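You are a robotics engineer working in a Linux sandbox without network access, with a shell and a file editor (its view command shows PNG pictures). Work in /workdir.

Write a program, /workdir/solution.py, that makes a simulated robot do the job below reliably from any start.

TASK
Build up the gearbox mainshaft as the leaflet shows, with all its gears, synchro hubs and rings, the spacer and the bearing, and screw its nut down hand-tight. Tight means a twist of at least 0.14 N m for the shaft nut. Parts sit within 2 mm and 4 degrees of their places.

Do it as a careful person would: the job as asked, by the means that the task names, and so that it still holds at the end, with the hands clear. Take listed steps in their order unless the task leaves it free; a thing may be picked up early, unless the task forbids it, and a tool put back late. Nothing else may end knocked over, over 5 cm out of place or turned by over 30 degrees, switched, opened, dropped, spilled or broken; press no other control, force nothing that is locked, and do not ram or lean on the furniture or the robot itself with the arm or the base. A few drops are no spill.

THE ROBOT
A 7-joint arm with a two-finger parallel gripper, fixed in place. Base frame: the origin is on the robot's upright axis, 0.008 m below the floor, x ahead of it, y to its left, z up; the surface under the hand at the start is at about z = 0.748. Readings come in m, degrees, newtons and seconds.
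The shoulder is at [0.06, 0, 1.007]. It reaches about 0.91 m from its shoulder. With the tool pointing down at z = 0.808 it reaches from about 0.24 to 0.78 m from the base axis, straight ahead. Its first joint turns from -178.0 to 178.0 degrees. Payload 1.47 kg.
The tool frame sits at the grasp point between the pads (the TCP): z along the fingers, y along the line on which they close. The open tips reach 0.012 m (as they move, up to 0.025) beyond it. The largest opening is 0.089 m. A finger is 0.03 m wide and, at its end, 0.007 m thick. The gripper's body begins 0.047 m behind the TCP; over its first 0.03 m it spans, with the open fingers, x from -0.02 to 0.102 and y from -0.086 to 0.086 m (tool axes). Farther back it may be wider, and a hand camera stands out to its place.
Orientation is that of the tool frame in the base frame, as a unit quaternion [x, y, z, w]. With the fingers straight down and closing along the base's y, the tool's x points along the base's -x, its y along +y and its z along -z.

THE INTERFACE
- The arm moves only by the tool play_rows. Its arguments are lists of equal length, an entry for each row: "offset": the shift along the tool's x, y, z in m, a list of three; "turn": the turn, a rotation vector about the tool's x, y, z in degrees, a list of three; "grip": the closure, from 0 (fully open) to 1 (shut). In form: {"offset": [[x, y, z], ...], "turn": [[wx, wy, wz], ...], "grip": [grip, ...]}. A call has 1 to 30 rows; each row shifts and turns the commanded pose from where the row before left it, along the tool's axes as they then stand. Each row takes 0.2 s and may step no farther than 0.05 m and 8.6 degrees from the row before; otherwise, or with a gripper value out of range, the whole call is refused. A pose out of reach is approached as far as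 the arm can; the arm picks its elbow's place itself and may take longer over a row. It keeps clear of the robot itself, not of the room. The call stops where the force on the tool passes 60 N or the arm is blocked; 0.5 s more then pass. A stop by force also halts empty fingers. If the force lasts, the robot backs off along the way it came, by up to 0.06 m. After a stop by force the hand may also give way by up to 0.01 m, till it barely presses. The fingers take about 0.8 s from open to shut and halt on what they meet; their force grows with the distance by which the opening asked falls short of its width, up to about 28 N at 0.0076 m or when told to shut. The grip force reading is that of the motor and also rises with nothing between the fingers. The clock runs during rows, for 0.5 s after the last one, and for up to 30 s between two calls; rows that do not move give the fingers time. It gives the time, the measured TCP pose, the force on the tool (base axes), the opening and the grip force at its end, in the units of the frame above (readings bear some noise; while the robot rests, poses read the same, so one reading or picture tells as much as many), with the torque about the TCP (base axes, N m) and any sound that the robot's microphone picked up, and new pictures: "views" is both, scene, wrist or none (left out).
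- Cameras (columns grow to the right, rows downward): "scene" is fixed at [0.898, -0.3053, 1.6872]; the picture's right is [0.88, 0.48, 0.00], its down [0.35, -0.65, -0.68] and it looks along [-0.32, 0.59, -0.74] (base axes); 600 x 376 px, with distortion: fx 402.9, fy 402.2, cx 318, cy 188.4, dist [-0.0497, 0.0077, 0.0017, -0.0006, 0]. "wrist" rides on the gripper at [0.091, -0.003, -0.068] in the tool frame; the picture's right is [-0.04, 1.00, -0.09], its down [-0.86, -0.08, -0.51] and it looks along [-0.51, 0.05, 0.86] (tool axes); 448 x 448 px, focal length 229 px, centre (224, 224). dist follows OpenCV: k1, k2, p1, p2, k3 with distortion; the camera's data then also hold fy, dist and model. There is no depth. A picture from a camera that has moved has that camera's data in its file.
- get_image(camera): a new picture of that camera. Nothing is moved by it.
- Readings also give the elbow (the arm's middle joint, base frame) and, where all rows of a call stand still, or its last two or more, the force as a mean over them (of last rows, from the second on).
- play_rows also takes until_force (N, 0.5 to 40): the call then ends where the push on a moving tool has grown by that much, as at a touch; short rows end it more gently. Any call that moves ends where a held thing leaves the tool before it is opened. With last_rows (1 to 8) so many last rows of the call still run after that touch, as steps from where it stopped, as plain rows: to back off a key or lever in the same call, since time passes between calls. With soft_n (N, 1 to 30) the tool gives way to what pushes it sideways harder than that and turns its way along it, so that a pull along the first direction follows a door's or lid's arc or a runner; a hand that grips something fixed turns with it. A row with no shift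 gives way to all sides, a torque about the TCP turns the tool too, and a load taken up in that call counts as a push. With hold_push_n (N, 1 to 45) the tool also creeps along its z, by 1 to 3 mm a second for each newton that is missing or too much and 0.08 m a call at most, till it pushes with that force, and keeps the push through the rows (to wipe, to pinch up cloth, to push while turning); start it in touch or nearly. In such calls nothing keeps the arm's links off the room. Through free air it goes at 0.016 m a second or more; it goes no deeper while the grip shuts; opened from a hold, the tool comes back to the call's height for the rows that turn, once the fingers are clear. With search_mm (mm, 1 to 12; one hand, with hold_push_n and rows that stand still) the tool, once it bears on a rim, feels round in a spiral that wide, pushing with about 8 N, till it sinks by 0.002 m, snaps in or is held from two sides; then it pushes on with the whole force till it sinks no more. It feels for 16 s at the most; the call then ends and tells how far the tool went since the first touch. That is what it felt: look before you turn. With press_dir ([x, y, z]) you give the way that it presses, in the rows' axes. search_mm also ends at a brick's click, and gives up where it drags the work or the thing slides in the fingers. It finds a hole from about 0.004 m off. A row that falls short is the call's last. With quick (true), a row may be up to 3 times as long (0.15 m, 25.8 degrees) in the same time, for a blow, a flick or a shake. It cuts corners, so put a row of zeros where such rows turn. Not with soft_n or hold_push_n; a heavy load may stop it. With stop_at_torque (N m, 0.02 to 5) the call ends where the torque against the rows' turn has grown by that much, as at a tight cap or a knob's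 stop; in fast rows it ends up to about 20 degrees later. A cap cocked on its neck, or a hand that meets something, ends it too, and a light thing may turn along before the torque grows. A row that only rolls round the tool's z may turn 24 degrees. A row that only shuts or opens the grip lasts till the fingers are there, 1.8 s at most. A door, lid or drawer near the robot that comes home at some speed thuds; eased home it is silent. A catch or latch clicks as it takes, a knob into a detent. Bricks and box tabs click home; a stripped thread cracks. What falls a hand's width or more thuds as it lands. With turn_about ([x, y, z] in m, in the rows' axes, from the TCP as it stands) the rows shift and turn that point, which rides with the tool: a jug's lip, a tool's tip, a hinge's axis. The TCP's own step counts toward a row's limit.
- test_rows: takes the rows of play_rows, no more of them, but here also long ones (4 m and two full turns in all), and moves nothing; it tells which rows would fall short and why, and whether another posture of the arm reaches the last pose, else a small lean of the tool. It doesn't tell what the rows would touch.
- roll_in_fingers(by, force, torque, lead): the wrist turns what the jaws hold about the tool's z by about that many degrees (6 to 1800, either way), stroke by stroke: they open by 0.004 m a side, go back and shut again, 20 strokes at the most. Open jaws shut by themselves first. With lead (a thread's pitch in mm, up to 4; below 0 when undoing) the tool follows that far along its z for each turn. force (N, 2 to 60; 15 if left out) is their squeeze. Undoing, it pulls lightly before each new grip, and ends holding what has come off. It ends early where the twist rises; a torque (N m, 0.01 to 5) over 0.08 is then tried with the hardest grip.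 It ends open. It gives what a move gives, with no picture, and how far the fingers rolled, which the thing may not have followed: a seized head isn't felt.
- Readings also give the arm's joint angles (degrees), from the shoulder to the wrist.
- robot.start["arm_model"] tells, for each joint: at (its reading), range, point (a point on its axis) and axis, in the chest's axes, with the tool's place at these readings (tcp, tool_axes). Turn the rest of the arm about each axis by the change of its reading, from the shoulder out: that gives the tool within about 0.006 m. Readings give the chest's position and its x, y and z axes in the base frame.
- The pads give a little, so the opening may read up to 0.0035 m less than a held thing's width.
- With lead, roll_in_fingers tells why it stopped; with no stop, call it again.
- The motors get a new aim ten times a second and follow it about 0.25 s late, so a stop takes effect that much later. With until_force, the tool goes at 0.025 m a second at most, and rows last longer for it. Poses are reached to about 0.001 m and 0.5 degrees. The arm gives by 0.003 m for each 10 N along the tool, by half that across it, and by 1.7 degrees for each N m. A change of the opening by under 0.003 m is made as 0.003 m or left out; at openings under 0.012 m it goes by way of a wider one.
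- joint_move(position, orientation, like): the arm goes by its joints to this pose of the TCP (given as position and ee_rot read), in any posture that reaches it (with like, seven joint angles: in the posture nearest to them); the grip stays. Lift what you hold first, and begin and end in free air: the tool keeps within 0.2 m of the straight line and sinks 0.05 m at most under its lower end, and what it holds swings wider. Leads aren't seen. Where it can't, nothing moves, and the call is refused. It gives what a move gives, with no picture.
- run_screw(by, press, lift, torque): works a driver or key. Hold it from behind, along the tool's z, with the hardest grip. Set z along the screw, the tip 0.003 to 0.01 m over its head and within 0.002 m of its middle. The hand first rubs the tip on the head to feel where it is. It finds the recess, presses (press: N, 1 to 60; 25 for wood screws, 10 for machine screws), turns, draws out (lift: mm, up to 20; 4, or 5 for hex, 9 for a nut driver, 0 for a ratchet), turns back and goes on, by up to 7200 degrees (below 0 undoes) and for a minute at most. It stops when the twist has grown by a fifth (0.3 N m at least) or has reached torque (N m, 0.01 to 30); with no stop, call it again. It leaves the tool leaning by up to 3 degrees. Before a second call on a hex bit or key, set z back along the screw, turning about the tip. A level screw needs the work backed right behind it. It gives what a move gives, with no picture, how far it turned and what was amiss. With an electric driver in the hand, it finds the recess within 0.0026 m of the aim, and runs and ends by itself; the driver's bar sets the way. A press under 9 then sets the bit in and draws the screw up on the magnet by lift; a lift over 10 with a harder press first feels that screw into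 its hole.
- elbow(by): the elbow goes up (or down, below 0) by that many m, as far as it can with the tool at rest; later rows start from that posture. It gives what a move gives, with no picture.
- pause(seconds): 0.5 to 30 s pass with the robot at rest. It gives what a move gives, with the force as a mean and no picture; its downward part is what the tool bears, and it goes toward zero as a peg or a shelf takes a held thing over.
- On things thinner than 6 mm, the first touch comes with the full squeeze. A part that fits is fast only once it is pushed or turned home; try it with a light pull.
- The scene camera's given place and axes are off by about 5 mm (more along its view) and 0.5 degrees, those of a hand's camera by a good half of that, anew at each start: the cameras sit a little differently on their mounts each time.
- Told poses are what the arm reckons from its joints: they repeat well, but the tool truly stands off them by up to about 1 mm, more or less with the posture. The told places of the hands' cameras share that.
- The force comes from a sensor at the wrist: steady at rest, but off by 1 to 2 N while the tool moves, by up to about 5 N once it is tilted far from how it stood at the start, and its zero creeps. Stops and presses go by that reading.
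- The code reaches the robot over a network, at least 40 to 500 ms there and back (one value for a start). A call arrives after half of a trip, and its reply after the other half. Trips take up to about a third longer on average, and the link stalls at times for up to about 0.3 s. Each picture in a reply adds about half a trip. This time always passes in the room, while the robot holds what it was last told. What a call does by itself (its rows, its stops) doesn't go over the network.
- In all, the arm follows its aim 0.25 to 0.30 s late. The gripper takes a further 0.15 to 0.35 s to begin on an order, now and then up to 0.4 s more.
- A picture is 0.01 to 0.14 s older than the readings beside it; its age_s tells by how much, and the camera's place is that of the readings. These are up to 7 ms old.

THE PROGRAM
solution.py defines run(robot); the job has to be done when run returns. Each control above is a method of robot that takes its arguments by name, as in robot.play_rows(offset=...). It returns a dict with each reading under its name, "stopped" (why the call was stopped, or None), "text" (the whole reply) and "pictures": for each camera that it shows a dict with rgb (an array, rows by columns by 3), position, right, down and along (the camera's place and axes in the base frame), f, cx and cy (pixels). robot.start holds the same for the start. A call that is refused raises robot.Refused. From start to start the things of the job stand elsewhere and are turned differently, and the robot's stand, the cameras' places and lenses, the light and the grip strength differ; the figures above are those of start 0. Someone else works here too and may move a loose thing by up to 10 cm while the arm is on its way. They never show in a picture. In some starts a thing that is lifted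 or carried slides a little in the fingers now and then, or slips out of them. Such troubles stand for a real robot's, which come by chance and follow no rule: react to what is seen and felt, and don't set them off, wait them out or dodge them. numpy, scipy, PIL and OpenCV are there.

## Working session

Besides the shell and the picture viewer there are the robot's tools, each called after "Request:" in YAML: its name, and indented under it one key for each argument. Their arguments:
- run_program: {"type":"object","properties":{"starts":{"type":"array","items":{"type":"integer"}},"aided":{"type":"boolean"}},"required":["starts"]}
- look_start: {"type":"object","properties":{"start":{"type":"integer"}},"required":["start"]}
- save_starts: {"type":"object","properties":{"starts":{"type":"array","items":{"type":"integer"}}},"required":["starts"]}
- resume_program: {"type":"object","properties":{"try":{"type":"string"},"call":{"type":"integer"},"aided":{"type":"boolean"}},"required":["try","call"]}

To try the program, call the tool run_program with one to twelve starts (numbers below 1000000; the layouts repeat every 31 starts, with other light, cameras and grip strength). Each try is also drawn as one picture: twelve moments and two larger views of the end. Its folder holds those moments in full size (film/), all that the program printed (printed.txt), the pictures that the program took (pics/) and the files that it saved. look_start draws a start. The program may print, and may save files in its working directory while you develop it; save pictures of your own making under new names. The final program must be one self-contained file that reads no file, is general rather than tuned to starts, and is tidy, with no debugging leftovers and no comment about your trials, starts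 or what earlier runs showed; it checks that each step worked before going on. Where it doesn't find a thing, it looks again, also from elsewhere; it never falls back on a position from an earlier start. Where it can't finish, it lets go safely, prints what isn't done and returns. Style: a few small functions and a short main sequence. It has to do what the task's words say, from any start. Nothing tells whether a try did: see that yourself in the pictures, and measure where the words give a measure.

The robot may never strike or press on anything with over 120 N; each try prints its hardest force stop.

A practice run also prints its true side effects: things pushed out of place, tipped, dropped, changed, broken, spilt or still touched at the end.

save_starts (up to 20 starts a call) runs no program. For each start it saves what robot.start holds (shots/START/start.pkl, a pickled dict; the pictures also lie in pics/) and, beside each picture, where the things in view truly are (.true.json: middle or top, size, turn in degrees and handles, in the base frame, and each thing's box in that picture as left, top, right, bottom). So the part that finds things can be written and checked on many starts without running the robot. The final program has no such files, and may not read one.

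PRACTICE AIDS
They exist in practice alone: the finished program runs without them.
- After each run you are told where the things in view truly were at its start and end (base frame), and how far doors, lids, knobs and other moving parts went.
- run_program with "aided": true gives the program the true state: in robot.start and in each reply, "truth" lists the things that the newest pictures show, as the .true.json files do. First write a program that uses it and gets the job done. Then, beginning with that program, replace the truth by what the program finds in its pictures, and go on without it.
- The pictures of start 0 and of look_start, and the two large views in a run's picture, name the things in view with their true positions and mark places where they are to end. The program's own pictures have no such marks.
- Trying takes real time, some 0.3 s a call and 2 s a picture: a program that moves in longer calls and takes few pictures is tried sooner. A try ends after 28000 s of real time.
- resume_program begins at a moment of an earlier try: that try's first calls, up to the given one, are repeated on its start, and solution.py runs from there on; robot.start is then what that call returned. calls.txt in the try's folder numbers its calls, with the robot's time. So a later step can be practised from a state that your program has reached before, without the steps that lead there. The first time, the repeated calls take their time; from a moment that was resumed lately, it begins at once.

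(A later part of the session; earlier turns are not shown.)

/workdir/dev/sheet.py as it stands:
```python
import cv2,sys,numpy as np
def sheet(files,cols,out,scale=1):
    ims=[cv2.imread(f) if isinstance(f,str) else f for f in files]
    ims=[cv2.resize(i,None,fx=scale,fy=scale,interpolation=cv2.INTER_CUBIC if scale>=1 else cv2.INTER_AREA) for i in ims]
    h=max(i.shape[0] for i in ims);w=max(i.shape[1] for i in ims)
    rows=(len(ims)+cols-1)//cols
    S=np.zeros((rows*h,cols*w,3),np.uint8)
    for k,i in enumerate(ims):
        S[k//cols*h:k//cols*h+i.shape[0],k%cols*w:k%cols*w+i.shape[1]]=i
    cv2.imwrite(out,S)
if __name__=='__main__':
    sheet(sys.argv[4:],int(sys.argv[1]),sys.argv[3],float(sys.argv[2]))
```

```bash
cd /workdir; cat > dev/stats2.py <<'E'
import json,pickle,numpy as np
for s in range(40):
    th={}
    for c in ('scene','wrist'):
        for t in json.load(open(f'shots/{s}/pics/000_{c}.true.json'))['things']:
            th[t['name']]=t
    print(s,[ (k[:6],int(th[k]['size'][0]*1000),int(th[k]['size'][2]*1000)) for k in sorted(th)], 'red r %.2f'%np.hypot(th['red ringed gear']['centre'][0]-.06,th['red ringed gear']['centre'][1]))
E
python3 dev/stats2.py | tr -d "'" 
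```

```text
0 [(ball b, 47, 14), (black , 60, 22), (blue r, 59, 25), (green , 66, 25), (red ri, 83, 26), (shaft , 27, 14), (silver, 60, 22), (spacer, 38, 10), (synchr, 55, 10), (yellow, 73, 34)] red r 0.46
1 [(ball b, 45, 14), (black , 58, 21), (blue r, 57, 24), (green , 65, 24), (red ri, 81, 25), (shaft , 26, 14), (silver, 58, 21), (spacer, 37, 10), (synchr, 53, 10), (yellow, 71, 33)] red r 0.71
2 [(ball b, 50, 15), (black , 64, 24), (blue r, 63, 27), (green , 72, 27), (red ri, 90, 28), (shaft , 29, 15), (silver, 64, 24), (spacer, 41, 11), (synchr, 59, 11), (yellow, 79, 36)] red r 0.61
3 [(ball b, 48, 14), (black , 61, 22), (blue r, 60, 26), (green , 68, 26), (red ri, 86, 27), (shaft , 28, 14), (silver, 61, 22), (spacer, 39, 10), (synchr, 56, 10), (yellow, 75, 35)] red r 0.76
4 [(ball b, 44, 13), (black , 57, 21), (blue r, 56, 24), (green , 63, 24), (red ri, 79, 24), (shaft , 25, 13), (silver, 57, 21), (spacer, 36, 9), (synchr, 52, 9), (yellow, 70, 32)] red r 0.65
5 [(ball b, 48, 14), (black , 62, 23), (blue r, 61, 26), (green , 69, 26), (red ri, 87, 27), (shaft , 28, 14), (silver, 62, 23), (spacer, 39, 10), (synchr, 57, 10), (yellow, 76, 35)] red r 0.66
6 [(ball b, 47, 14), (black , 59, 22), (blue r, 58, 25), (green , 66, 25), (red ri, 83, 26), (shaft , 27, 14), (silver, 59, 22), (spacer, 38, 10), (synchr, 55, 10), (yellow, 73, 34)] red r 0.44
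7 [(ball b, 46, 14), (black , 58, 21), (blue r, 58, 24), (green , 65, 24), (red ri, 82, 25), (shaft , 26, 14), (silver, 58, 21), (spacer, 37, 10), (synchr, 54, 10), (yellow, 72, 33)] red r 0.34
8 [(ball b, 44, 13), (black , 56, 20), (blue r, 55, 23), (green , 62, 23), (red ri, 78, 24), (shaft , 25, 13), (silver, 56, 20), (spacer, 35, 9), (synchr, 51, 9), (yellow, 69, 32)] red r 0.71
9 [(ball b, 49, 14), (black , 62, 23), (blue r, 61, 26), (green , 69, 26), (red ri, 87, 27), (shaft , 28, 14), (silver, 62, 23), (spacer, 39, 10), (synchr, 57, 10), (yellow, 77, 35)] red r 0.73
10 [(ball b, 51, 15), (black , 65, 24), (blue r, 64, 27), (green , 72, 27), (red ri, 91, 28), (shaft , 29, 15), (silver, 65, 24), (spacer, 41, 11), (synchr, 59, 11), (yellow, 80, 37)] red r 0.65
11 [(ball b, 49, 15), (black , 63, 23), (blue r, 62, 26), (green , 70, 26), (red ri, 88, 27), (shaft , 28, 15), (silver, 63, 23), (spacer, 40, 11), (synchr, 58, 11), (yellow, 78, 36)] red r 0.67
12 [(ball b, 48, 14), (black , 61, 22), (blue r, 60, 26), (green , 68, 26), (red ri, 86, 27), (shaft , 28, 14), (silver, 61, 22), (spacer, 39, 10), (synchr, 56, 10), (yellow, 76, 35)] red r 0.62
13 [(ball b, 46, 14), (black , 59, 22), (blue r, 58, 24), (green , 65, 24), (red ri, 82, 25), (shaft , 26, 14), (silver, 59, 22), (spacer, 37, 10), (synchr, 54, 10), (yellow, 72, 33)] red r 0.50
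14 [(ball b, 51, 15), (black , 65, 24), (blue r, 64, 27), (green , 72, 27), (red ri, 90, 28), (shaft , 29, 15), (silver, 65, 24), (spacer, 41, 11), (synchr, 59, 11), (yellow, 80, 37)] red r 0.49
15 [(ball b, 51, 15), (black , 64, 24), (blue r, 63, 27), (green , 72, 27), (red ri, 90, 28), (shaft , 29, 15), (silver, 64, 24), (spacer, 41, 11), (synchr, 59, 11), (yellow, 80, 37)] red r 0.65
16 [(ball b, 48, 14), (black , 61, 22), (blue r, 60, 25), (green , 68, 25), (red ri, 85, 26), (shaft , 27, 14), (silver, 61, 22), (spacer, 39, 10), (synchr, 56, 10), (yellow, 75, 35)] red r 0.54
17 [(ball b, 49, 15), (black , 63, 23), (blue r, 62, 26), (green , 71, 26), (red ri, 88, 27), (shaft , 28, 15), (silver, 63, 23), (spacer, 40, 11), (synchr, 58, 11), (yellow, 78, 36)] red r 0.62
18 [(ball b, 44, 13), (black , 57, 21), (blue r, 56, 24), (green , 63, 24), (red ri, 79, 24), (shaft , 25, 13), (silver, 57, 21), (spacer, 36, 9), (synchr, 52, 9), (yellow, 70, 32)] red r 0.59
19 [(ball b, 45, 13), (black , 58, 21), (blue r, 57, 24), (green , 64, 24), (red ri, 81, 25), (shaft , 26, 13), (silver, 58, 21), (spacer, 36, 10), (synchr, 53, 10), (yellow, 71, 33)] red r 0.52
20 [(ball b, 45, 14), (black , 58, 21), (blue r, 57, 24), (green , 65, 24), (red ri, 81, 25), (shaft , 26, 14), (silver, 58, 21), (spacer, 37, 10), (synchr, 53, 10), (yellow, 72, 33)] red r 0.49
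21 [(ball b, 51, 15), (black , 65, 24), (blue r, 64, 27), (green , 73, 27), (red ri, 91, 28), (shaft , 29, 15), (silver, 65, 24), (spacer, 41, 11), (synchr, 60, 11), (yellow, 80, 37)] red r 0.57
22 [(ball b, 46, 14), (black , 58, 21), (blue r, 57, 24), (green , 65, 24), (red ri, 82, 25), (shaft , 26, 14), (silver, 58, 21), (spacer, 37, 10), (synchr, 53, 10), (yellow, 72, 33)] red r 0.60
23 [(ball b, 51, 15), (black , 65, 24), (blue r, 64, 27), (green , 72, 27), (red ri, 90, 28), (shaft , 29, 15), (silver, 65, 24), (spacer, 41, 11), (synchr, 59, 11), (yellow, 80, 37)] red r 0.60
24 [(ball b, 50, 15), (black , 64, 24), (blue r, 63, 27), (green , 72, 27), (red ri, 90, 28), (shaft , 29, 15), (silver, 64, 24), (spacer, 41, 11), (synchr, 59, 11), (yellow, 79, 36)] red r 0.74
25 [(ball b, 43, 13), (black , 55, 20), (blue r, 55, 23), (green , 62, 23), (red ri, 78, 24), (shaft , 25, 13), (silver, 55, 20), (spacer, 35, 9), (synchr, 51, 9), (yellow, 68, 31)] red r 0.47
26 [(ball b, 47, 14), (black , 60, 22), (blue r, 59, 25), (green , 67, 25), (red ri, 84, 26), (shaft , 27, 14), (silver, 60, 22), (spacer, 38, 10), (synchr, 55, 10), (yellow, 74, 34)] red r 0.67
27 [(ball b, 48, 14), (black , 61, 22), (blue r, 60, 26), (green , 68, 26), (red ri, 86, 27), (shaft , 28, 14), (silver, 61, 22), (synchr, 56, 10), (yellow, 76, 35)] red r 0.65
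28 [(ball b, 48, 14), (black , 61, 22), (blue r, 60, 26), (green , 68, 26), (red ri, 86, 27), (shaft , 28, 14), (silver, 61, 22), (spacer, 39, 10), (synchr, 56, 10), (yellow, 75, 35)] red r 0.42
29 [(ball b, 49, 15), (black , 63, 23), (blue r, 62, 26), (green , 70, 26), (red ri, 88, 27), (shaft , 28, 15), (silver, 63, 23), (spacer, 40, 10), (synchr, 58, 10), (yellow, 78, 36)] red r 0.48
30 [(ball b, 48, 14), (black , 62, 23), (blue r, 61, 26), (green , 69, 26), (red ri, 87, 27), (shaft , 28, 14), (silver, 62, 23), (spacer, 39, 10), (synchr, 57, 10), (yellow, 76, 35)] red r 0.47
31 [(ball b, 47, 14), (black , 60, 22), (blue r, 59, 25), (green , 66, 25), (red ri, 83, 26), (shaft , 27, 14), (silver, 60, 22), (spacer, 38, 10), (synchr, 55, 10), (yellow, 73, 34)] red r 0.46
32 [(ball b, 45, 14), (black , 58, 21), (blue r, 57, 24), (green , 65, 24), (red ri, 81, 25), (shaft , 26, 14), (silver, 58, 21), (spacer, 37, 10), (synchr, 53, 10), (yellow, 71, 33)] red r 0.71
33 [(ball b, 50, 15), (black , 64, 24), (blue r, 63, 27), (green , 72, 27), (red ri, 90, 28), (shaft , 29, 15), (silver, 64, 24), (spacer, 41, 11), (synchr, 59, 11), (yellow, 79, 36)] red r 0.61
34 [(ball b, 48, 14), (black , 61, 22), (blue r, 60, 26), (green , 68, 26), (red ri, 86, 27), (shaft , 28, 14), (silver, 61, 22), (spacer, 39, 10), (synchr, 56, 10), (yellow, 75, 35)] red r 0.76
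35 [(ball b, 44, 13), (black , 57, 21), (blue r, 56, 24), (green , 63, 24), (red ri, 79, 24), (shaft , 25, 13), (silver, 57, 21), (spacer, 36, 9), (synchr, 52, 9), (yellow, 70, 32)] red r 0.65
36 [(ball b, 48, 14), (black , 62, 23), (blue r, 61, 26), (green , 69, 26), (red ri, 87, 27), (shaft , 28, 14), (silver, 62, 23), (spacer, 39, 10), (synchr, 57, 10), (yellow, 76, 35)] red r 0.66
37 [(ball b, 47, 14), (black , 59, 22), (blue r, 58, 25), (green , 66, 25), (red ri, 83, 26), (shaft , 27, 14), (silver, 59, 22), (spacer, 38, 10), (synchr, 55, 10), (yellow, 73, 34)] red r 0.44
38 [(ball b, 46, 14), (black , 58, 21), (blue r, 58, 24), (green , 65, 24), (red ri, 82, 25), (shaft , 26, 14), (silver, 58, 21), (spacer, 37, 10), (synchr, 54, 10), (yellow, 72, 33)] red r 0.34
39 [(ball b, 44, 13), (black , 56, 20), (blue r, 55, 23), (green , 62, 23), (red ri, 78, 24), (shaft , 25, 13), (silver, 56, 20), (spacer, 35, 9), (synchr, 51, 9), (yellow, 69, 32)] red r 0.71
```

```bash
cd /workdir; cat > dev/geo.py <<'E'
import numpy as np,cv2,json,pickle
def load(png):
    c=json.load(open(png[:-4]+'.json'))
    for k in ('position','right','down','along'): c[k]=np.array(c[k],float)
    c['rgb']=cv2.imread(png)[:,:,::-1].copy()
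    return c
def K(c): return np.array([[c['f'],0,c['cx']],[0,c.get('fy',c['f']),c['cy']],[0,0,1.]])
def Rc(c): return np.array([c['right'],c['down'],c['along']])
def ray(c,uv):
    uv=np.array(uv,float).reshape(-1,1,2)
    n=cv2.undistortPoints(uv,K(c),np.array(c.get('dist',np.zeros(5)),float)).reshape(-1,2)
    d=np.c_[n,np.ones(len(n))]@Rc(c)
    return d/np.linalg.norm(d,axis=1)[:,None]
def onplane(c,uv,z):
    d=ray(c,uv);return c['position']+d*((z-c['position'][2])/d[:,2])[:,None]
def proj(c,P):
    q=(np.array(P,float).reshape(-1,3)-c['position'])@Rc(c).T
    uv,_=cv2.projectPoints(q,np.zeros(3),np.zeros(3),K(c),np.array(c.get('dist',np.zeros(5)),float))
    return uv.reshape(-1,2)
def tri(obs):
    A=np.zeros((3,3));b=np.zeros(3)
    for c,uv in obs:
        d=ray(c,uv)[0];M=np.eye(3)-np.outer(d,d);A+=M;b+=M@c['position']
    return np.linalg.solve(A,b)
E
cd dev; python3 -c "
from geo import *
w=load('../shots/0/pics/000_wrist.png');s=load('../shots/0/pics/000_scene.png')
print(onplane(w,(279,166),.756),tri([(w,(319,210)),(s,(311,136))]))
print(onplane(s,[(387,200),(478,304),(343,97),(398,165)],.748))
"
```

```text
[[0.47030275 0.41351105 0.756     ]] [0.4778529  0.41566563 0.98081656]
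[[0.69419505 0.50837323 0.748     ]
 [1.02909884 0.29588834 0.748     ]
 [0.33263465 0.93326315 0.748     ]
 [0.66782895 0.67074381 0.748     ]]
```

```bash
cd /workdir; cat > dev/lib0.py <<'E'
import numpy as np, cv2, pickle
from scipy.spatial.transform import Rotation as Rot
np.set_printoptions(precision=4,suppress=True,linewidth=200)
def tool(az,tilt=0.0):
    """tool x (camera side) points to azimuth az; tilt>0 leans the wrist toward the camera side"""
    a=np.radians(az);x=np.array([np.cos(a),np.sin(a),0]);z=np.array([0,0,-1.]);y=np.cross(z,x)
    return np.c_[x,y,z]@Rot.from_rotvec([0,-np.radians(tilt),0]).as_matrix()
class Arm:
    def __init__(s,robot):
        s.r=robot;s.take(robot.start);s.g=0.0
        s.cp,s.cR=s.p.copy(),s.R.copy()
    def take(s,o):
        s.o=o;s.p=np.array(o['position']);s.R=Rot.from_quat(o['ee_rot']).as_matrix();return o
    def jm(s,p,R,**k):
        try: o=s.take(s.r.joint_move(position=list(map(float,p)),orientation=Rot.from_matrix(R).as_quat().tolist(),**k))
        except s.r.Refused as e:
            print('refused',e);return None
        s.cp,s.cR=np.array(p,float),R
        return o
    def go(s,p=None,R=None,g=None,step=.04,turn=8,rest=0,**k):
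        p=s.p if p is None else np.array(p,float);R=s.R if R is None else R
        if g is not None: s.g=g
        rv=Rot.from_matrix(s.R.T@R).as_rotvec();d=p-s.p
        n=int(max(1,np.ceil(np.linalg.norm(d)/step),np.ceil(np.degrees(np.linalg.norm(rv))/turn)))
        off=[((s.R@Rot.from_rotvec(rv*i/n).as_matrix()).T@d/n).tolist() for i in range(n)]+[[0,0,0]]*rest
        tr=[np.degrees(rv/n).tolist()]*n+[[0,0,0]]*rest
        for i in range(0,len(off),30):
            o=s.take(s.r.play_rows(offset=off[i:i+30],turn=tr[i:i+30],grip=[s.g]*len(off[i:i+30]),**k))
            if o['stopped']: break
        return o
    def pic(s,c='wrist'): return s.r.get_image(camera=c)['pictures'][c]
    def say(s,t=''):
        o=s.o;print(t,'t',o['t'],'p',s.p,'F',o['contact_force'],'T',o['ft_torque'],'w',o['gripper_width'],'ff',o['finger_force'],'q',o['joint angles'],o['stopped'])
E
cat dev/lib0.py > solution.py; cat >> solution.py <<'E'
def run(robot):
    A=Arm(robot)
    print(robot.start['truth'])
    S=np.array([.472,.414,.748]);az=45
    o=A.jm([.36,.30,1.15],tool(az),like=[40,0,0,80,0,80,0]);print(o['text']);print(o.keys());A.pic()
    u=np.array([np.cos(np.radians(az)),np.sin(np.radians(az)),0])
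    for h,t,b in ((.30,-50,.02),(.22,-75,.05),(.14,-75,.05),(.08,-60,.05)):
        p=S-u*b+[0,0,h]
        o=A.go(p,tool(az,t),views='wrist');A.say(p)
    print(o['text'])
    A.go(S-u*.07+[0,0,.35],tool(az,-60))
    A.go(S-u*.0+[0,0,.35],tool(az+20,-95),views='wrist');A.say()
    A.go([.47,.58,1.0],tool(70,-95),views='wrist');A.say()
    A.go(S-u*.0+[0,0,.38],tool(az,-95));A.say()
    A.go([.68,.25,1.0],tool(50,-95),views='wrist');A.say()
    A.go([.5,.2,1.1],tool(20,0));A.say()
    T=robot.start['truth']
    T=T['things'] if isinstance(T,dict) else T
    seen=0
    for t in sorted(T,key=lambda t:np.arctan2(t['centre'][1],t['centre'][0])):
        c=np.array(t['centre']);a=np.degrees(np.arctan2(c[1],c[0]-.06))
        if t['name']=='synchro ring':
            seen+=1
            if seen>2: continue
        if t['name']=='shaft nut': a=60
        A.go([c[0],c[1],1.05],tool(a,0))
        near=np.linalg.norm(c[:2]-S[:2])<.16
        if near:
            v=c-S;a=np.degrees(np.arctan2(v[1],v[0]))
            A.go([c[0],c[1],1.05],tool(a,0))
        if 'blue' in t['name']:
            a=-70;A.go([c[0],c[1],1.05],tool(a,0))
        o=A.go([c[0],c[1],t['foot_top_z'][1]+.025],tool(a,0),views='wrist');A.say(t['name'])
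        A.go([c[0],c[1],1.05],tool(a,0))
E
```

```text
(no output)
```

Request:
run_program:
  starts: [0]
  aided: true

```text
start 0: the program ran to its end; ended at 118 s after 49 calls; force stops 0; side effects: none; picture: runs/004_start0/film.png
truly, at the start (base frame, m): red ringed gear middle [0.276, 0.409, 0.761], turned -134.0 degrees; synchro ring middle [0.387, 0.649, 0.753], turned -159.0 degrees; black synchro hub middle [0.437, 0.289, 0.759], turned 135.0 degrees; synchro ring middle [0.532, 0.538, 0.753], turned -141.0 degrees; yellow ringed gear middle [0.765, 0.219, 0.765], turned 155.0 degrees; spacer collar middle [0.195, 0.513, 0.753], turned 33.0 degrees; green ringed gear middle [0.517, 0.294, 0.76], turned -20.0 degrees; synchro ring middle [0.648, 0.202, 0.753], turned -4.0 degrees; silver synchro hub middle [0.322, 0.568, 0.759], turned 26.0 degrees; synchro ring middle [0.643, 0.286, 0.753], turned -95.0 degrees; blue ringed gear middle [0.689, 0.378, 0.76], turned 116.0 degrees; ball bearing middle [0.779, 0.083, 0.755], turned -86.0 degrees; shaft nut middle [0.379, 0.465, 0.755], turned 83.0 degrees
truly, at the end (base frame, m): red ringed gear middle [0.276, 0.409, 0.761], turned -134.0 degrees; synchro ring middle [0.387, 0.649, 0.753], turned -159.0 degrees; black synchro hub middle [0.437, 0.289, 0.759], turned 135.0 degrees; synchro ring middle [0.532, 0.538, 0.753], turned -141.0 degrees; yellow ringed gear middle [0.765, 0.219, 0.765], turned 155.0 degrees; spacer collar middle [0.195, 0.513, 0.753], turned 33.0 degrees; green ringed gear middle [0.517, 0.294, 0.76], turned -20.0 degrees; synchro ring middle [0.648, 0.202, 0.753], turned -4.0 degrees; silver synchro hub middle [0.322, 0.568, 0.759], turned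 26.0 degrees; synchro ring middle [0.643, 0.286, 0.753], turned -95.0 degrees; blue ringed gear middle [0.689, 0.378, 0.76], turned 116.0 degrees; ball bearing middle [0.779, 0.083, 0.755], turned -86.0 degrees; shaft nut middle [0.379, 0.465, 0.755], turned 83.0 degrees
0]
chest position: [-0.0, 0.0, 1.007]
chest axes: [[1.0, 0.0, 0.0], [0.0, 1.0, 0.0], [0.0, 0.0, 1.0]]
 t 14.2 p [0.472  0.4143 1.0982] F [0.0, -0.6, 0.2] T [-0.03, 0.02, 0.02] w 0.089 ff 0.0 q [71.7, 27.8, -48.4, 129.2, -33.6, -80.9, 34.4] None
 t 16.8 p [0.4696 0.5805 1.0012] F [-0.1, -0.3, 0.3] T [-0.03, 0.02, 0.02] w 0.089 ff 0.0 q [68.6, 53.5, -32.7, 100.1, -18.4, -74.2, 34.2] None
 t 19.6 p [0.4722 0.4138 1.1261] F [0.0, 0.1, 0.4] T [-0.03, 0.04, 0.0] w 0.089 ff 0.1 q [87.9, 15.1, -47.3, 139.0, -2.7, -65.2, 12.4] None
 t 22.7 p [0.6799 0.2512 0.9992] F [-0.2, -0.1, 0.2] T [-0.01, 0.03, -0.01] w 0.089 ff 0.0 q [35.8, 57.7, -42.0, 98.6, -28.5, -88.0, 45.1] None
 t 27.6 p [0.4999 0.1983 1.0997] F [0.2, -0.6, -0.1] T [0.08, 0.0, -0.02] w 0.089 ff 0.2 q [-54.6, 23.9, 96.2, 93.1, -23.6, 89.3, 22.2] None
ball bearing t 33.1 p [0.7782 0.0828 0.7867] F [0.1, 0.0, 0.0] T [0.0, 0.02, 0.0] w 0.089 ff 0.2 q [-1.4, 79.8, 42.0, 23.6, -41.4, 82.6, 7.7] None
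yellow ringed gear t 38.2 p [0.7657 0.1473 0.8301] F [0.2, 0.0, 0.0] T [0.0, 0.02, 0.0] w 0.089 ff 0.1 q [9.9, 71.2, 7.6, 27.7, -7.2, 81.2, 1.8] None
synchro ring t 44.2 p [0.6489 0.2014 0.7846] F [-0.2, 0.0, 0.2] T [0.0, -0.03, -0.01] w 0.089 ff 0.0 q [16.3, 41.5, 3.3, 88.5, -3.0, 50.0, 1.7] None
synchro ring t 51.4 p [0.6422 0.2851 0.7838] F [-0.1, 0.1, 0.3] T [-0.03, -0.01, -0.01] w 0.089 ff 0.0 q [22.1, 47.1, 5.6, 78.9, -5.2, 54.5, 2.7] None
blue ringed gear t 60.2 p [0.6807 0.365  0.8372] F [0.1, -0.2, -0.1] T [0.03, 0.01, 0.01] w 0.089 ff 0.2 q [31.8, 72.8, -6.2, 23.4, 5.9, 83.9, 84.3] None
green ringed gear t 69.7 p [0.5169 0.2936 0.7982] F [-0.3, 0.3, 0.5] T [-0.03, -0.03, 0.0] w 0.089 ff 0.1 q [29.2, 26.8, 3.7, 110.7, -2.1, 42.7, 103.3] None
black synchro hub t 81.8 p [0.4369 0.2899 0.7951] F [0.2, -0.2, -0.1] T [0.04, 0.04, -0.01] w 0.089 ff 0.0 q [26.2, 17.1, 11.3, 127.1, -5.6, 36.3, 147.1] None
shaft nut t 94.1 p [0.3795 0.4654 0.7868] F [0.1, -0.2, -0.4] T [0.02, 0.02, -0.01] w 0.089 ff 0.0 q [26.0, 36.6, 33.4, 104.3, -26.5, 47.0, -78.5] None
red ringed gear t 101.5 p [0.2753 0.4093 0.7989] F [0.0, 0.2, -0.1] T [-0.03, 0.02, 0.0] w 0.089 ff 0.0 q [28.4, 17.2, 33.7, 129.5, -15.4, 37.1, 11.1] None
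silver synchro hub t 109.3 p [0.3223 0.5665 0.7933] F [0.4, 0.0, 0.0] T [0.01, 0.06, 0.0] w 0.089 ff 0.1 q [40.8, 46.3, 32.4, 86.4, -28.1, 55.6, 15.7] None
spacer collar t 115.4 p [0.1943 0.5151 0.7832] F [0.2, -0.2, 0.3] T [0.04, 0.03, -0.01] w 0.089 ff 0.1 q [42.1, 32.3, 35.6, 112.9, -26.9, 43.0, 18.1] None
```

```bash
cd /workdir; ls runs/004_start0 runs/004_start0/pics | grep -v json | tr '\n' ' '; tail -n +2 runs/004_start0/printed.txt | head -45 | cut -c1-250; head -5 runs/004_start0/calls.txt | cut -c1-300; python3 dev/sheet.py 3 1.45 dev/s1.png $(ls runs/004_start0/pics/*wrist.png | head -9)
```

```text
runs/004_start0: calls.txt film film.png pics printed.txt solution.py  runs/004_start0/pics: 000_scene.png 000_wrist.png 002_wrist.png 003_wrist.png 005_wrist.png 006_wrist.png 007_wrist.png 010_wrist.png 011_wrist.png 014_wrist.png 018_wrist.png 022_wrist.png 026_wrist.png 030_wrist.png 036_wrist.png 041_wrist.png 047_wrist.png 053_wrist.png 058_wrist.png 062_wrist.png 066_wrist.png t: 3.7
position: [0.3598, 0.3004, 1.1501]
ee_rot: [0.923, 0.384, 0.0, 0.002]
contact_force: [-0.1, -0.2, 0.1]
ft_torque: [0.02, -0.01, 0.0]
gripper_width: 0.089
finger_force: 0.0
joint angles: [39.7, -8.2, 4.9, 95.6, 0.5, 92.7, -0.7]
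elbow: [0.0649, 0.0102, 1.304]
chest position: [-0.0, 0.0, 1.007]
chest axes: [[1.0, 0.0, 0.0], [0.0, 1.0, 0.0], [0.0, 0.0, 1.0]]
dict_keys(['stopped', 'text', 't', 'position', 'ee_rot', 'contact_force', 'ft_torque', 'gripper_width', 'finger_force', 'joint angles', 'elbow', 'chest position', 'chest axes', 'truth', 'pictures'])
[0.4579 0.3999 1.048 ] t 6.0 p [0.4584 0.3996 1.0479] F [0.4, 0.2, -0.1] T [-0.03, 0.03, 0.02] w 0.089 ff 0.1 q [44.8, -7.9, 0.3, 137.2, 0.6, 0.5, 0.0] None
[0.4366 0.3786 0.968 ] t 7.6 p [0.4368 0.3785 0.9686] F [0.1, -0.1, 0.4] T [-0.03, 0.04, 0.04] w 0.089 ff 0.1 q [41.1, 14.7, 4.6, 152.6, 1.0, -62.0, -1.8] None
[0.4366 0.3786 0.888 ] t 8.9 p [0.4369 0.3784 0.8876] F [0.0, -0.2, 0.2] T [0.0, 0.03, 0.03] w 0.089 ff 0.1 q [42.9, 33.8, 2.6, 147.6, 0.4, -76.6, -1.3] None
[0.4366 0.3786 0.828 ] t 10.1 p [0.4367 0.3793 0.8283] F [0.2, -0.2, 0.0] T [0.01, 0.03, 0.04] w 0.089 ff 0.1 q [42.8, 32.3, 2.9, 147.0, 1.3, -59.3, -1.8] None
t: 10.1
position: [0.4367, 0.3793, 0.8283]
ee_rot: [0.8, 0.331, 0.462, -0.191]
contact_force: [0.2, -0.2, 0.0]
ft_torque: [0.01, 0.03, 0.04]
gripper_width: 0.089
finger_force: 0.1
joint angles: [42.8, 32.3, 2.9, 147.0, 1.3, -59.3, -1.8]
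elbow: [0.205, 0.138, 1.2267]
joints allow a turn about the tool's z of: [290.0, -290.0]
chest position: [-0.0, 0.0, 1.007]
chest axes: [[1.0, 0.0, 0.0], [0.0, 1.0, 0.0], [0.0, 0.0, 1.0]]
 t 14.2 p [0.472  0.4143 1.0982] F [0.0, -0.6, 0.2] T [-0.03, 0.02, 0.02] w 0.089 ff 0.0 q [71.7, 27.8, -48.4, 129.2, -33.6, -80.9, 34.4] None
 t 16.8 p [0.4696 0.5805 1.0012] F [-0.1, -0.3, 0.3] T [-0.03, 0.02, 0.02] w 0.089 ff 0.0 q [68.6, 53.5, -32.7, 100.1, -18.4, -74.2, 34.2] None
 t 19.6 p [0.4722 0.4138 1.1261] F [0.0, 0.1, 0.4] T [-0.03, 0.04, 0.0] w 0.089 ff 0.1 q [87.9, 15.1, -47.3, 139.0, -2.7, -65.2, 12.4] None
 t 22.7 p [0.6799 0.2512 0.9992] F [-0.2, -0.1, 0.2] T [-0.01, 0.03, -0.01] w 0.089 ff 0.0 q [35.8, 57.7, -42.0, 98.6, -28.5, -88.0, 45.1] None
 t 27.6 p [0.4999 0.1983 1.0997] F [0.2, -0.6, -0.1] T [0.08, 0.0, -0.02] w 0.089 ff 0.2 q [-54.6, 23.9, 96.2, 93.1, -23.6, 89.3, 22.2] None
ball bearing t 33.1 p [0.7782 0.0828 0.7867] F [0.1, 0.0, 0.0] T [0.0, 0.02, 0.0] w 0.089 ff 0.2 q [-1.4, 79.8, 42.0, 23.6, -41.4, 82.6, 7.7] None
yellow ringed gear t 38.2 p [0.7657 0.1473 0.8301] F [0.2, 0.0, 0.0] T [0.0, 0.02, 0.0] w 0.089 ff 0.1 q [9.9, 71.2, 7.6, 27.7, -7.2, 81.2, 1.8] None
synchro ring t 44.2 p [0.6489 0.2014 0.7846] F [-0.2, 0.0, 0.2] T [0.0, -0.03, -0.01] w 0.089 ff 0.0 q [16.3, 41.5, 3.3, 88.5, -3.0, 50.0, 1.7] None
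synchro ring t 51.4 p [0.6422 0.2851 0.7838] F [-0.1, 0.1, 0.3] T [-0.03, -0.01, -0.01] w 0.089 ff 0.0 q [22.1, 47.1, 5.6, 78.9, -5.2, 54.5, 2.7] None
blue ringed gear t 60.2 p [0.6807 0.365  0.8372] F [0.1, -0.2, -0.1] T [0.03, 0.01, 0.01] w 0.089 ff 0.2 q [31.8, 72.8, -6.2, 23.4, 5.9, 83.9, 84.3] None
green ringed gear t 69.7 p [0.5169 0.2936 0.7982] F [-0.3, 0.3, 0.5] T [-0.03, -0.03, 0.0] w 0.089 ff 0.1 q [29.2, 26.8, 3.7, 110.7, -2.1, 42.7, 103.3] None
black synchro hub t 81.8 p [0.4369 0.2899 0.7951] F [0.2, -0.2, -0.1] T [0.04, 0.04, -0.01] w 0.089 ff 0.0 q [26.2, 17.1, 11.3, 127.1, -5.6, 36.3, 147.1] None
shaft nut t 94.1 p [0.3795 0.4654 0.7868] F [0.1, -0.2, -0.4] T [0.02, 0.02, -0.01] w 0.089 ff 0.0 q [26.0, 36.6, 33.4, 104.3, -26.5, 47.0, -78.5] None
red ringed gear t 101.5 p [0.2753 0.4093 0.7989] F [0.0, 0.2, -0.1] T [-0.03, 0.02, 0.0] w 0.089 ff 0.0 q [28.4, 17.2, 33.7, 129.5, -15.4, 37.1, 11.1] None
silver synchro hub t 109.3 p [0.3223 0.5665 0.7933] F [0.4, 0.0, 0.0] T [0.01, 0.06, 0.0] w 0.089 ff 0.1 q [40.8, 46.3, 32.4, 86.4, -28.1, 55.6, 15.7] None
spacer collar t 115.4 p [0.1943 0.5151 0.7832] F [0.2, -0.2, 0.3] T [0.04, 0.03, -0.01] w 0.089 ff 0.1 q [42.1, 32.3, 35.6, 112.9, -26.9, 43.0, 18.1] None
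1 3.7 s joint_move
2 3.8 s get_image
3 6.0 s play_rows
4 7.6 s play_rows
5 8.9 s play_rows
```

View /workdir/dev/s1.png

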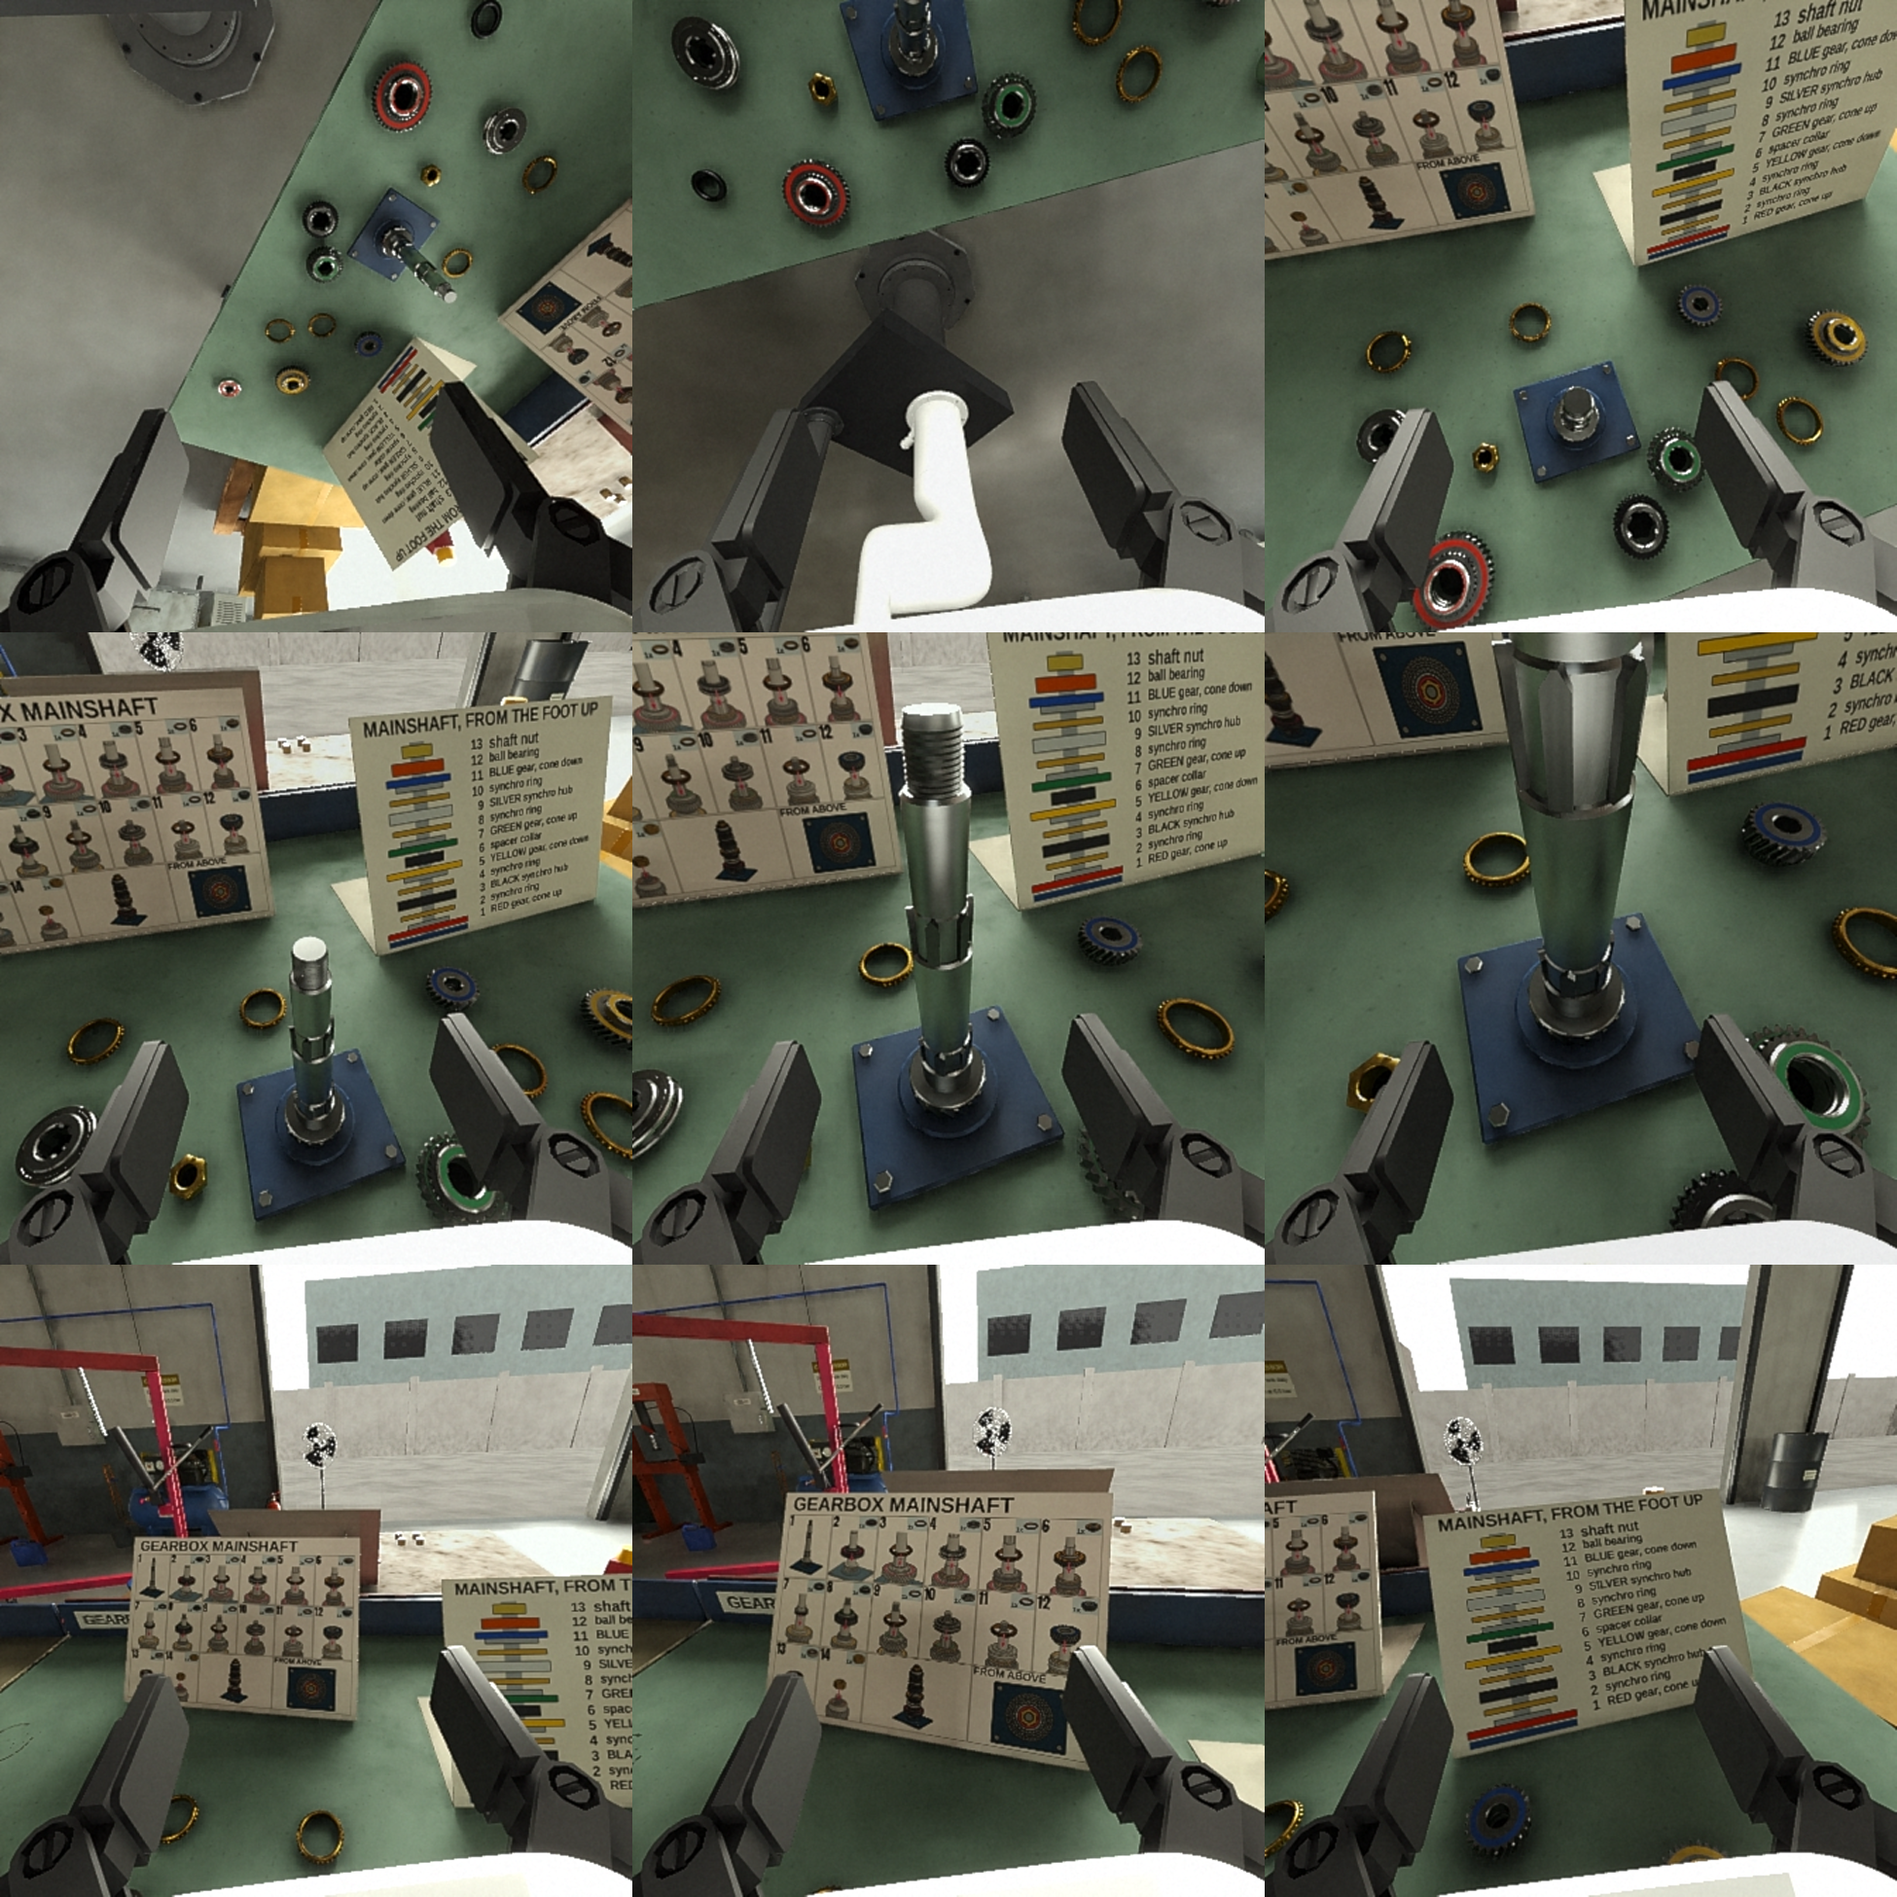

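```bash
cd /workdir; python3 - <<'E'
import sys;sys.path.insert(0,'dev')
from sheet import *
import glob
f=sorted(glob.glob('runs/004_start0/pics/*wrist.png'))[9:]
sheet([cv2.imread(x)[150:370,100:320] for x in f],4,'dev/s1.png',2)
E
```

```text
(no output)
```

View /workdir/dev/s1.png

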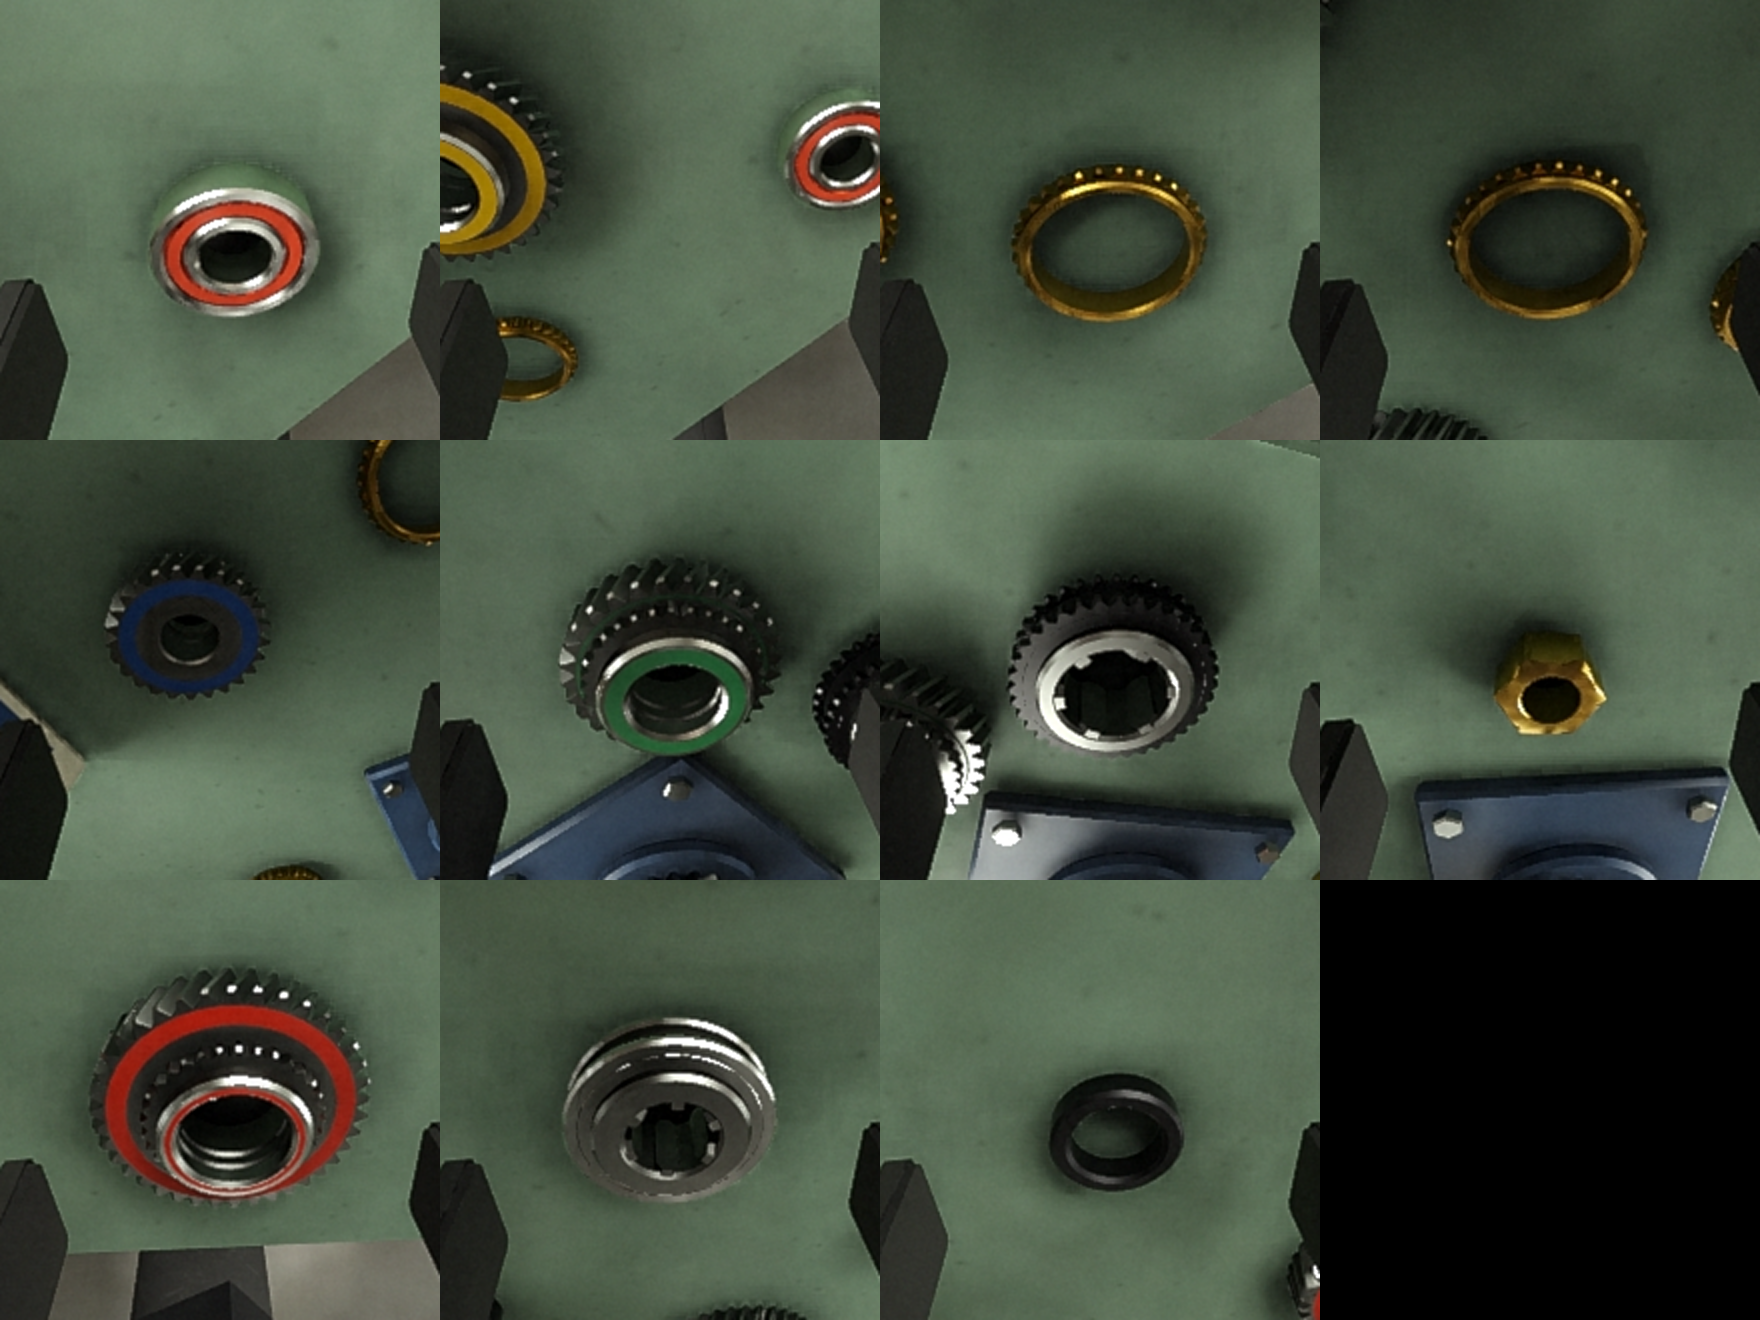

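View /workdir/runs/004_start0/film.png

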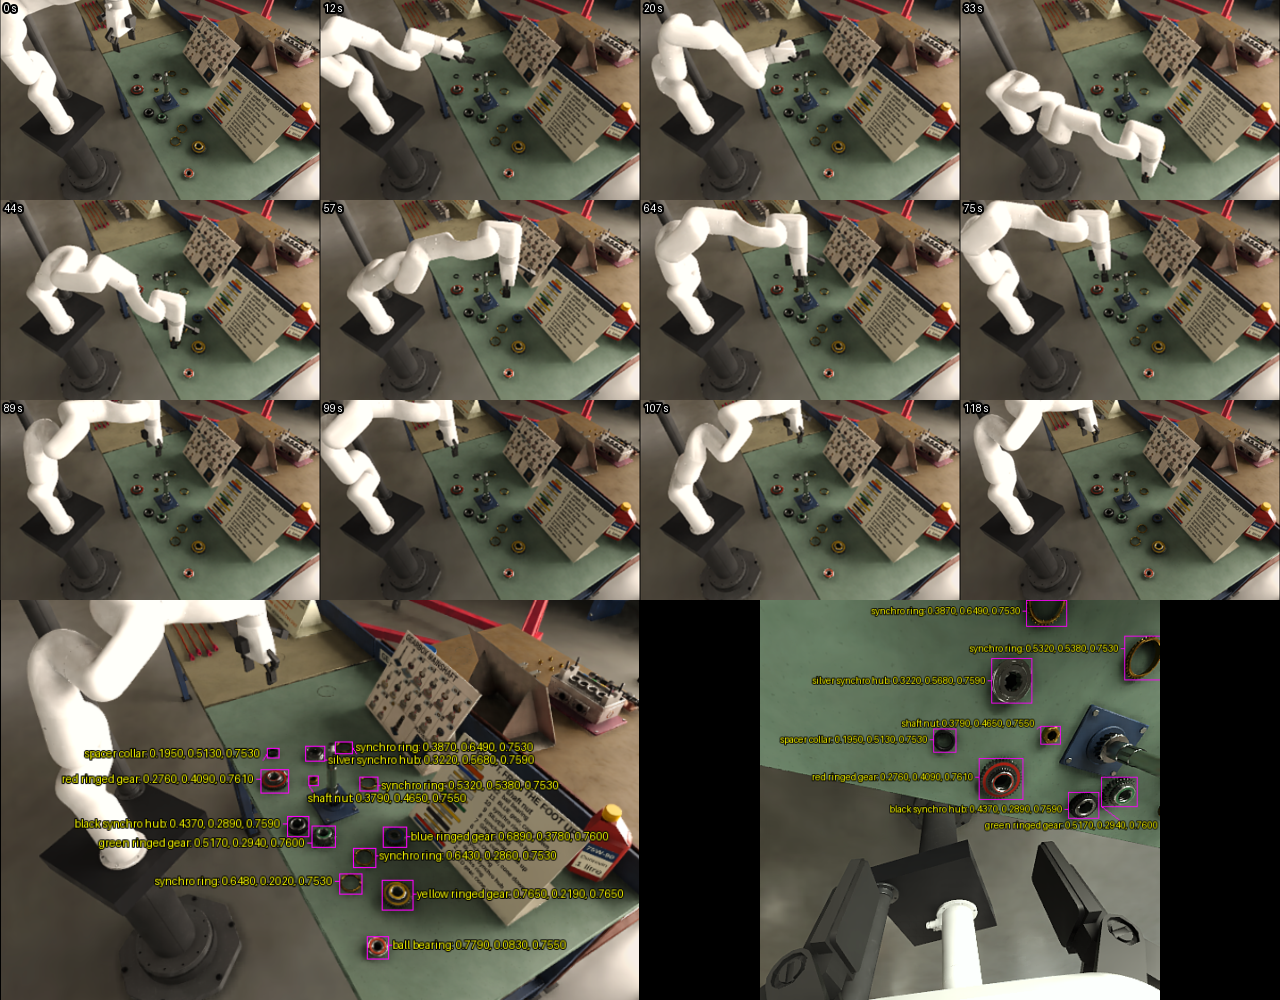

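```bash
cd /workdir/dev; cat > m1.py <<'E'
from geo import *
from sheet import sheet
d='../runs/004_start0/pics/'
c3,c5,c6,c7=[load(d+f'{i:03d}_wrist.png') for i in (3,5,6,7)]
k=1932/3/448
top=tri([(c3,(np.array([1605-1288,408]))/k),(c5,np.array([315,967-644])/k),(c6,np.array([949-644,722-644])/k)])
print(top)
def side(c,top,z0,z1,res=.00025,half=.03):
    v=top-c['position'];v[2]=0;v/=np.linalg.norm(v);r=np.cross(v,[0,0,1])
    xs=np.arange(-half,half,res);zs=np.arange(z1,z0,-res)
    X,Z=np.meshgrid(xs,zs)
    P=np.array([top[0],top[1],0])+X[...,None]*r+Z[...,None]*np.array([0,0,1])
    uv=proj(c,P).reshape(*X.shape,2).astype(np.float32)
    im=cv2.remap(c['rgb'][:,:,::-1],uv[...,0]-.5,uv[...,1]-.5,cv2.INTER_CUBIC)
    im=(255*(im/255.)**.7).astype(np.uint8)
    for h in range(0,260,10):
        y=int((z1-.748-h/1000)/res);cv2.line(im,(0,y),(15,y),(0,255,255));cv2.putText(im,str(h),(16,y+4),0,.4,(0,255,255))
    for x in range(-25,26,5):
        for h in range(0,260,10):
            y=int((z1-.748-h/1000)/res);cv2.circle(im,(int((x/1000+half)/res),y),1,(0,0,255),-1)
    return im
sheet([side(c,top,.738,1.0) for c in (c5,c6,c7)],3,'s1.png',1.7)
E
python3 m1.py
```

```text
[0.47494236 0.41261673 0.9785923 ]
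```

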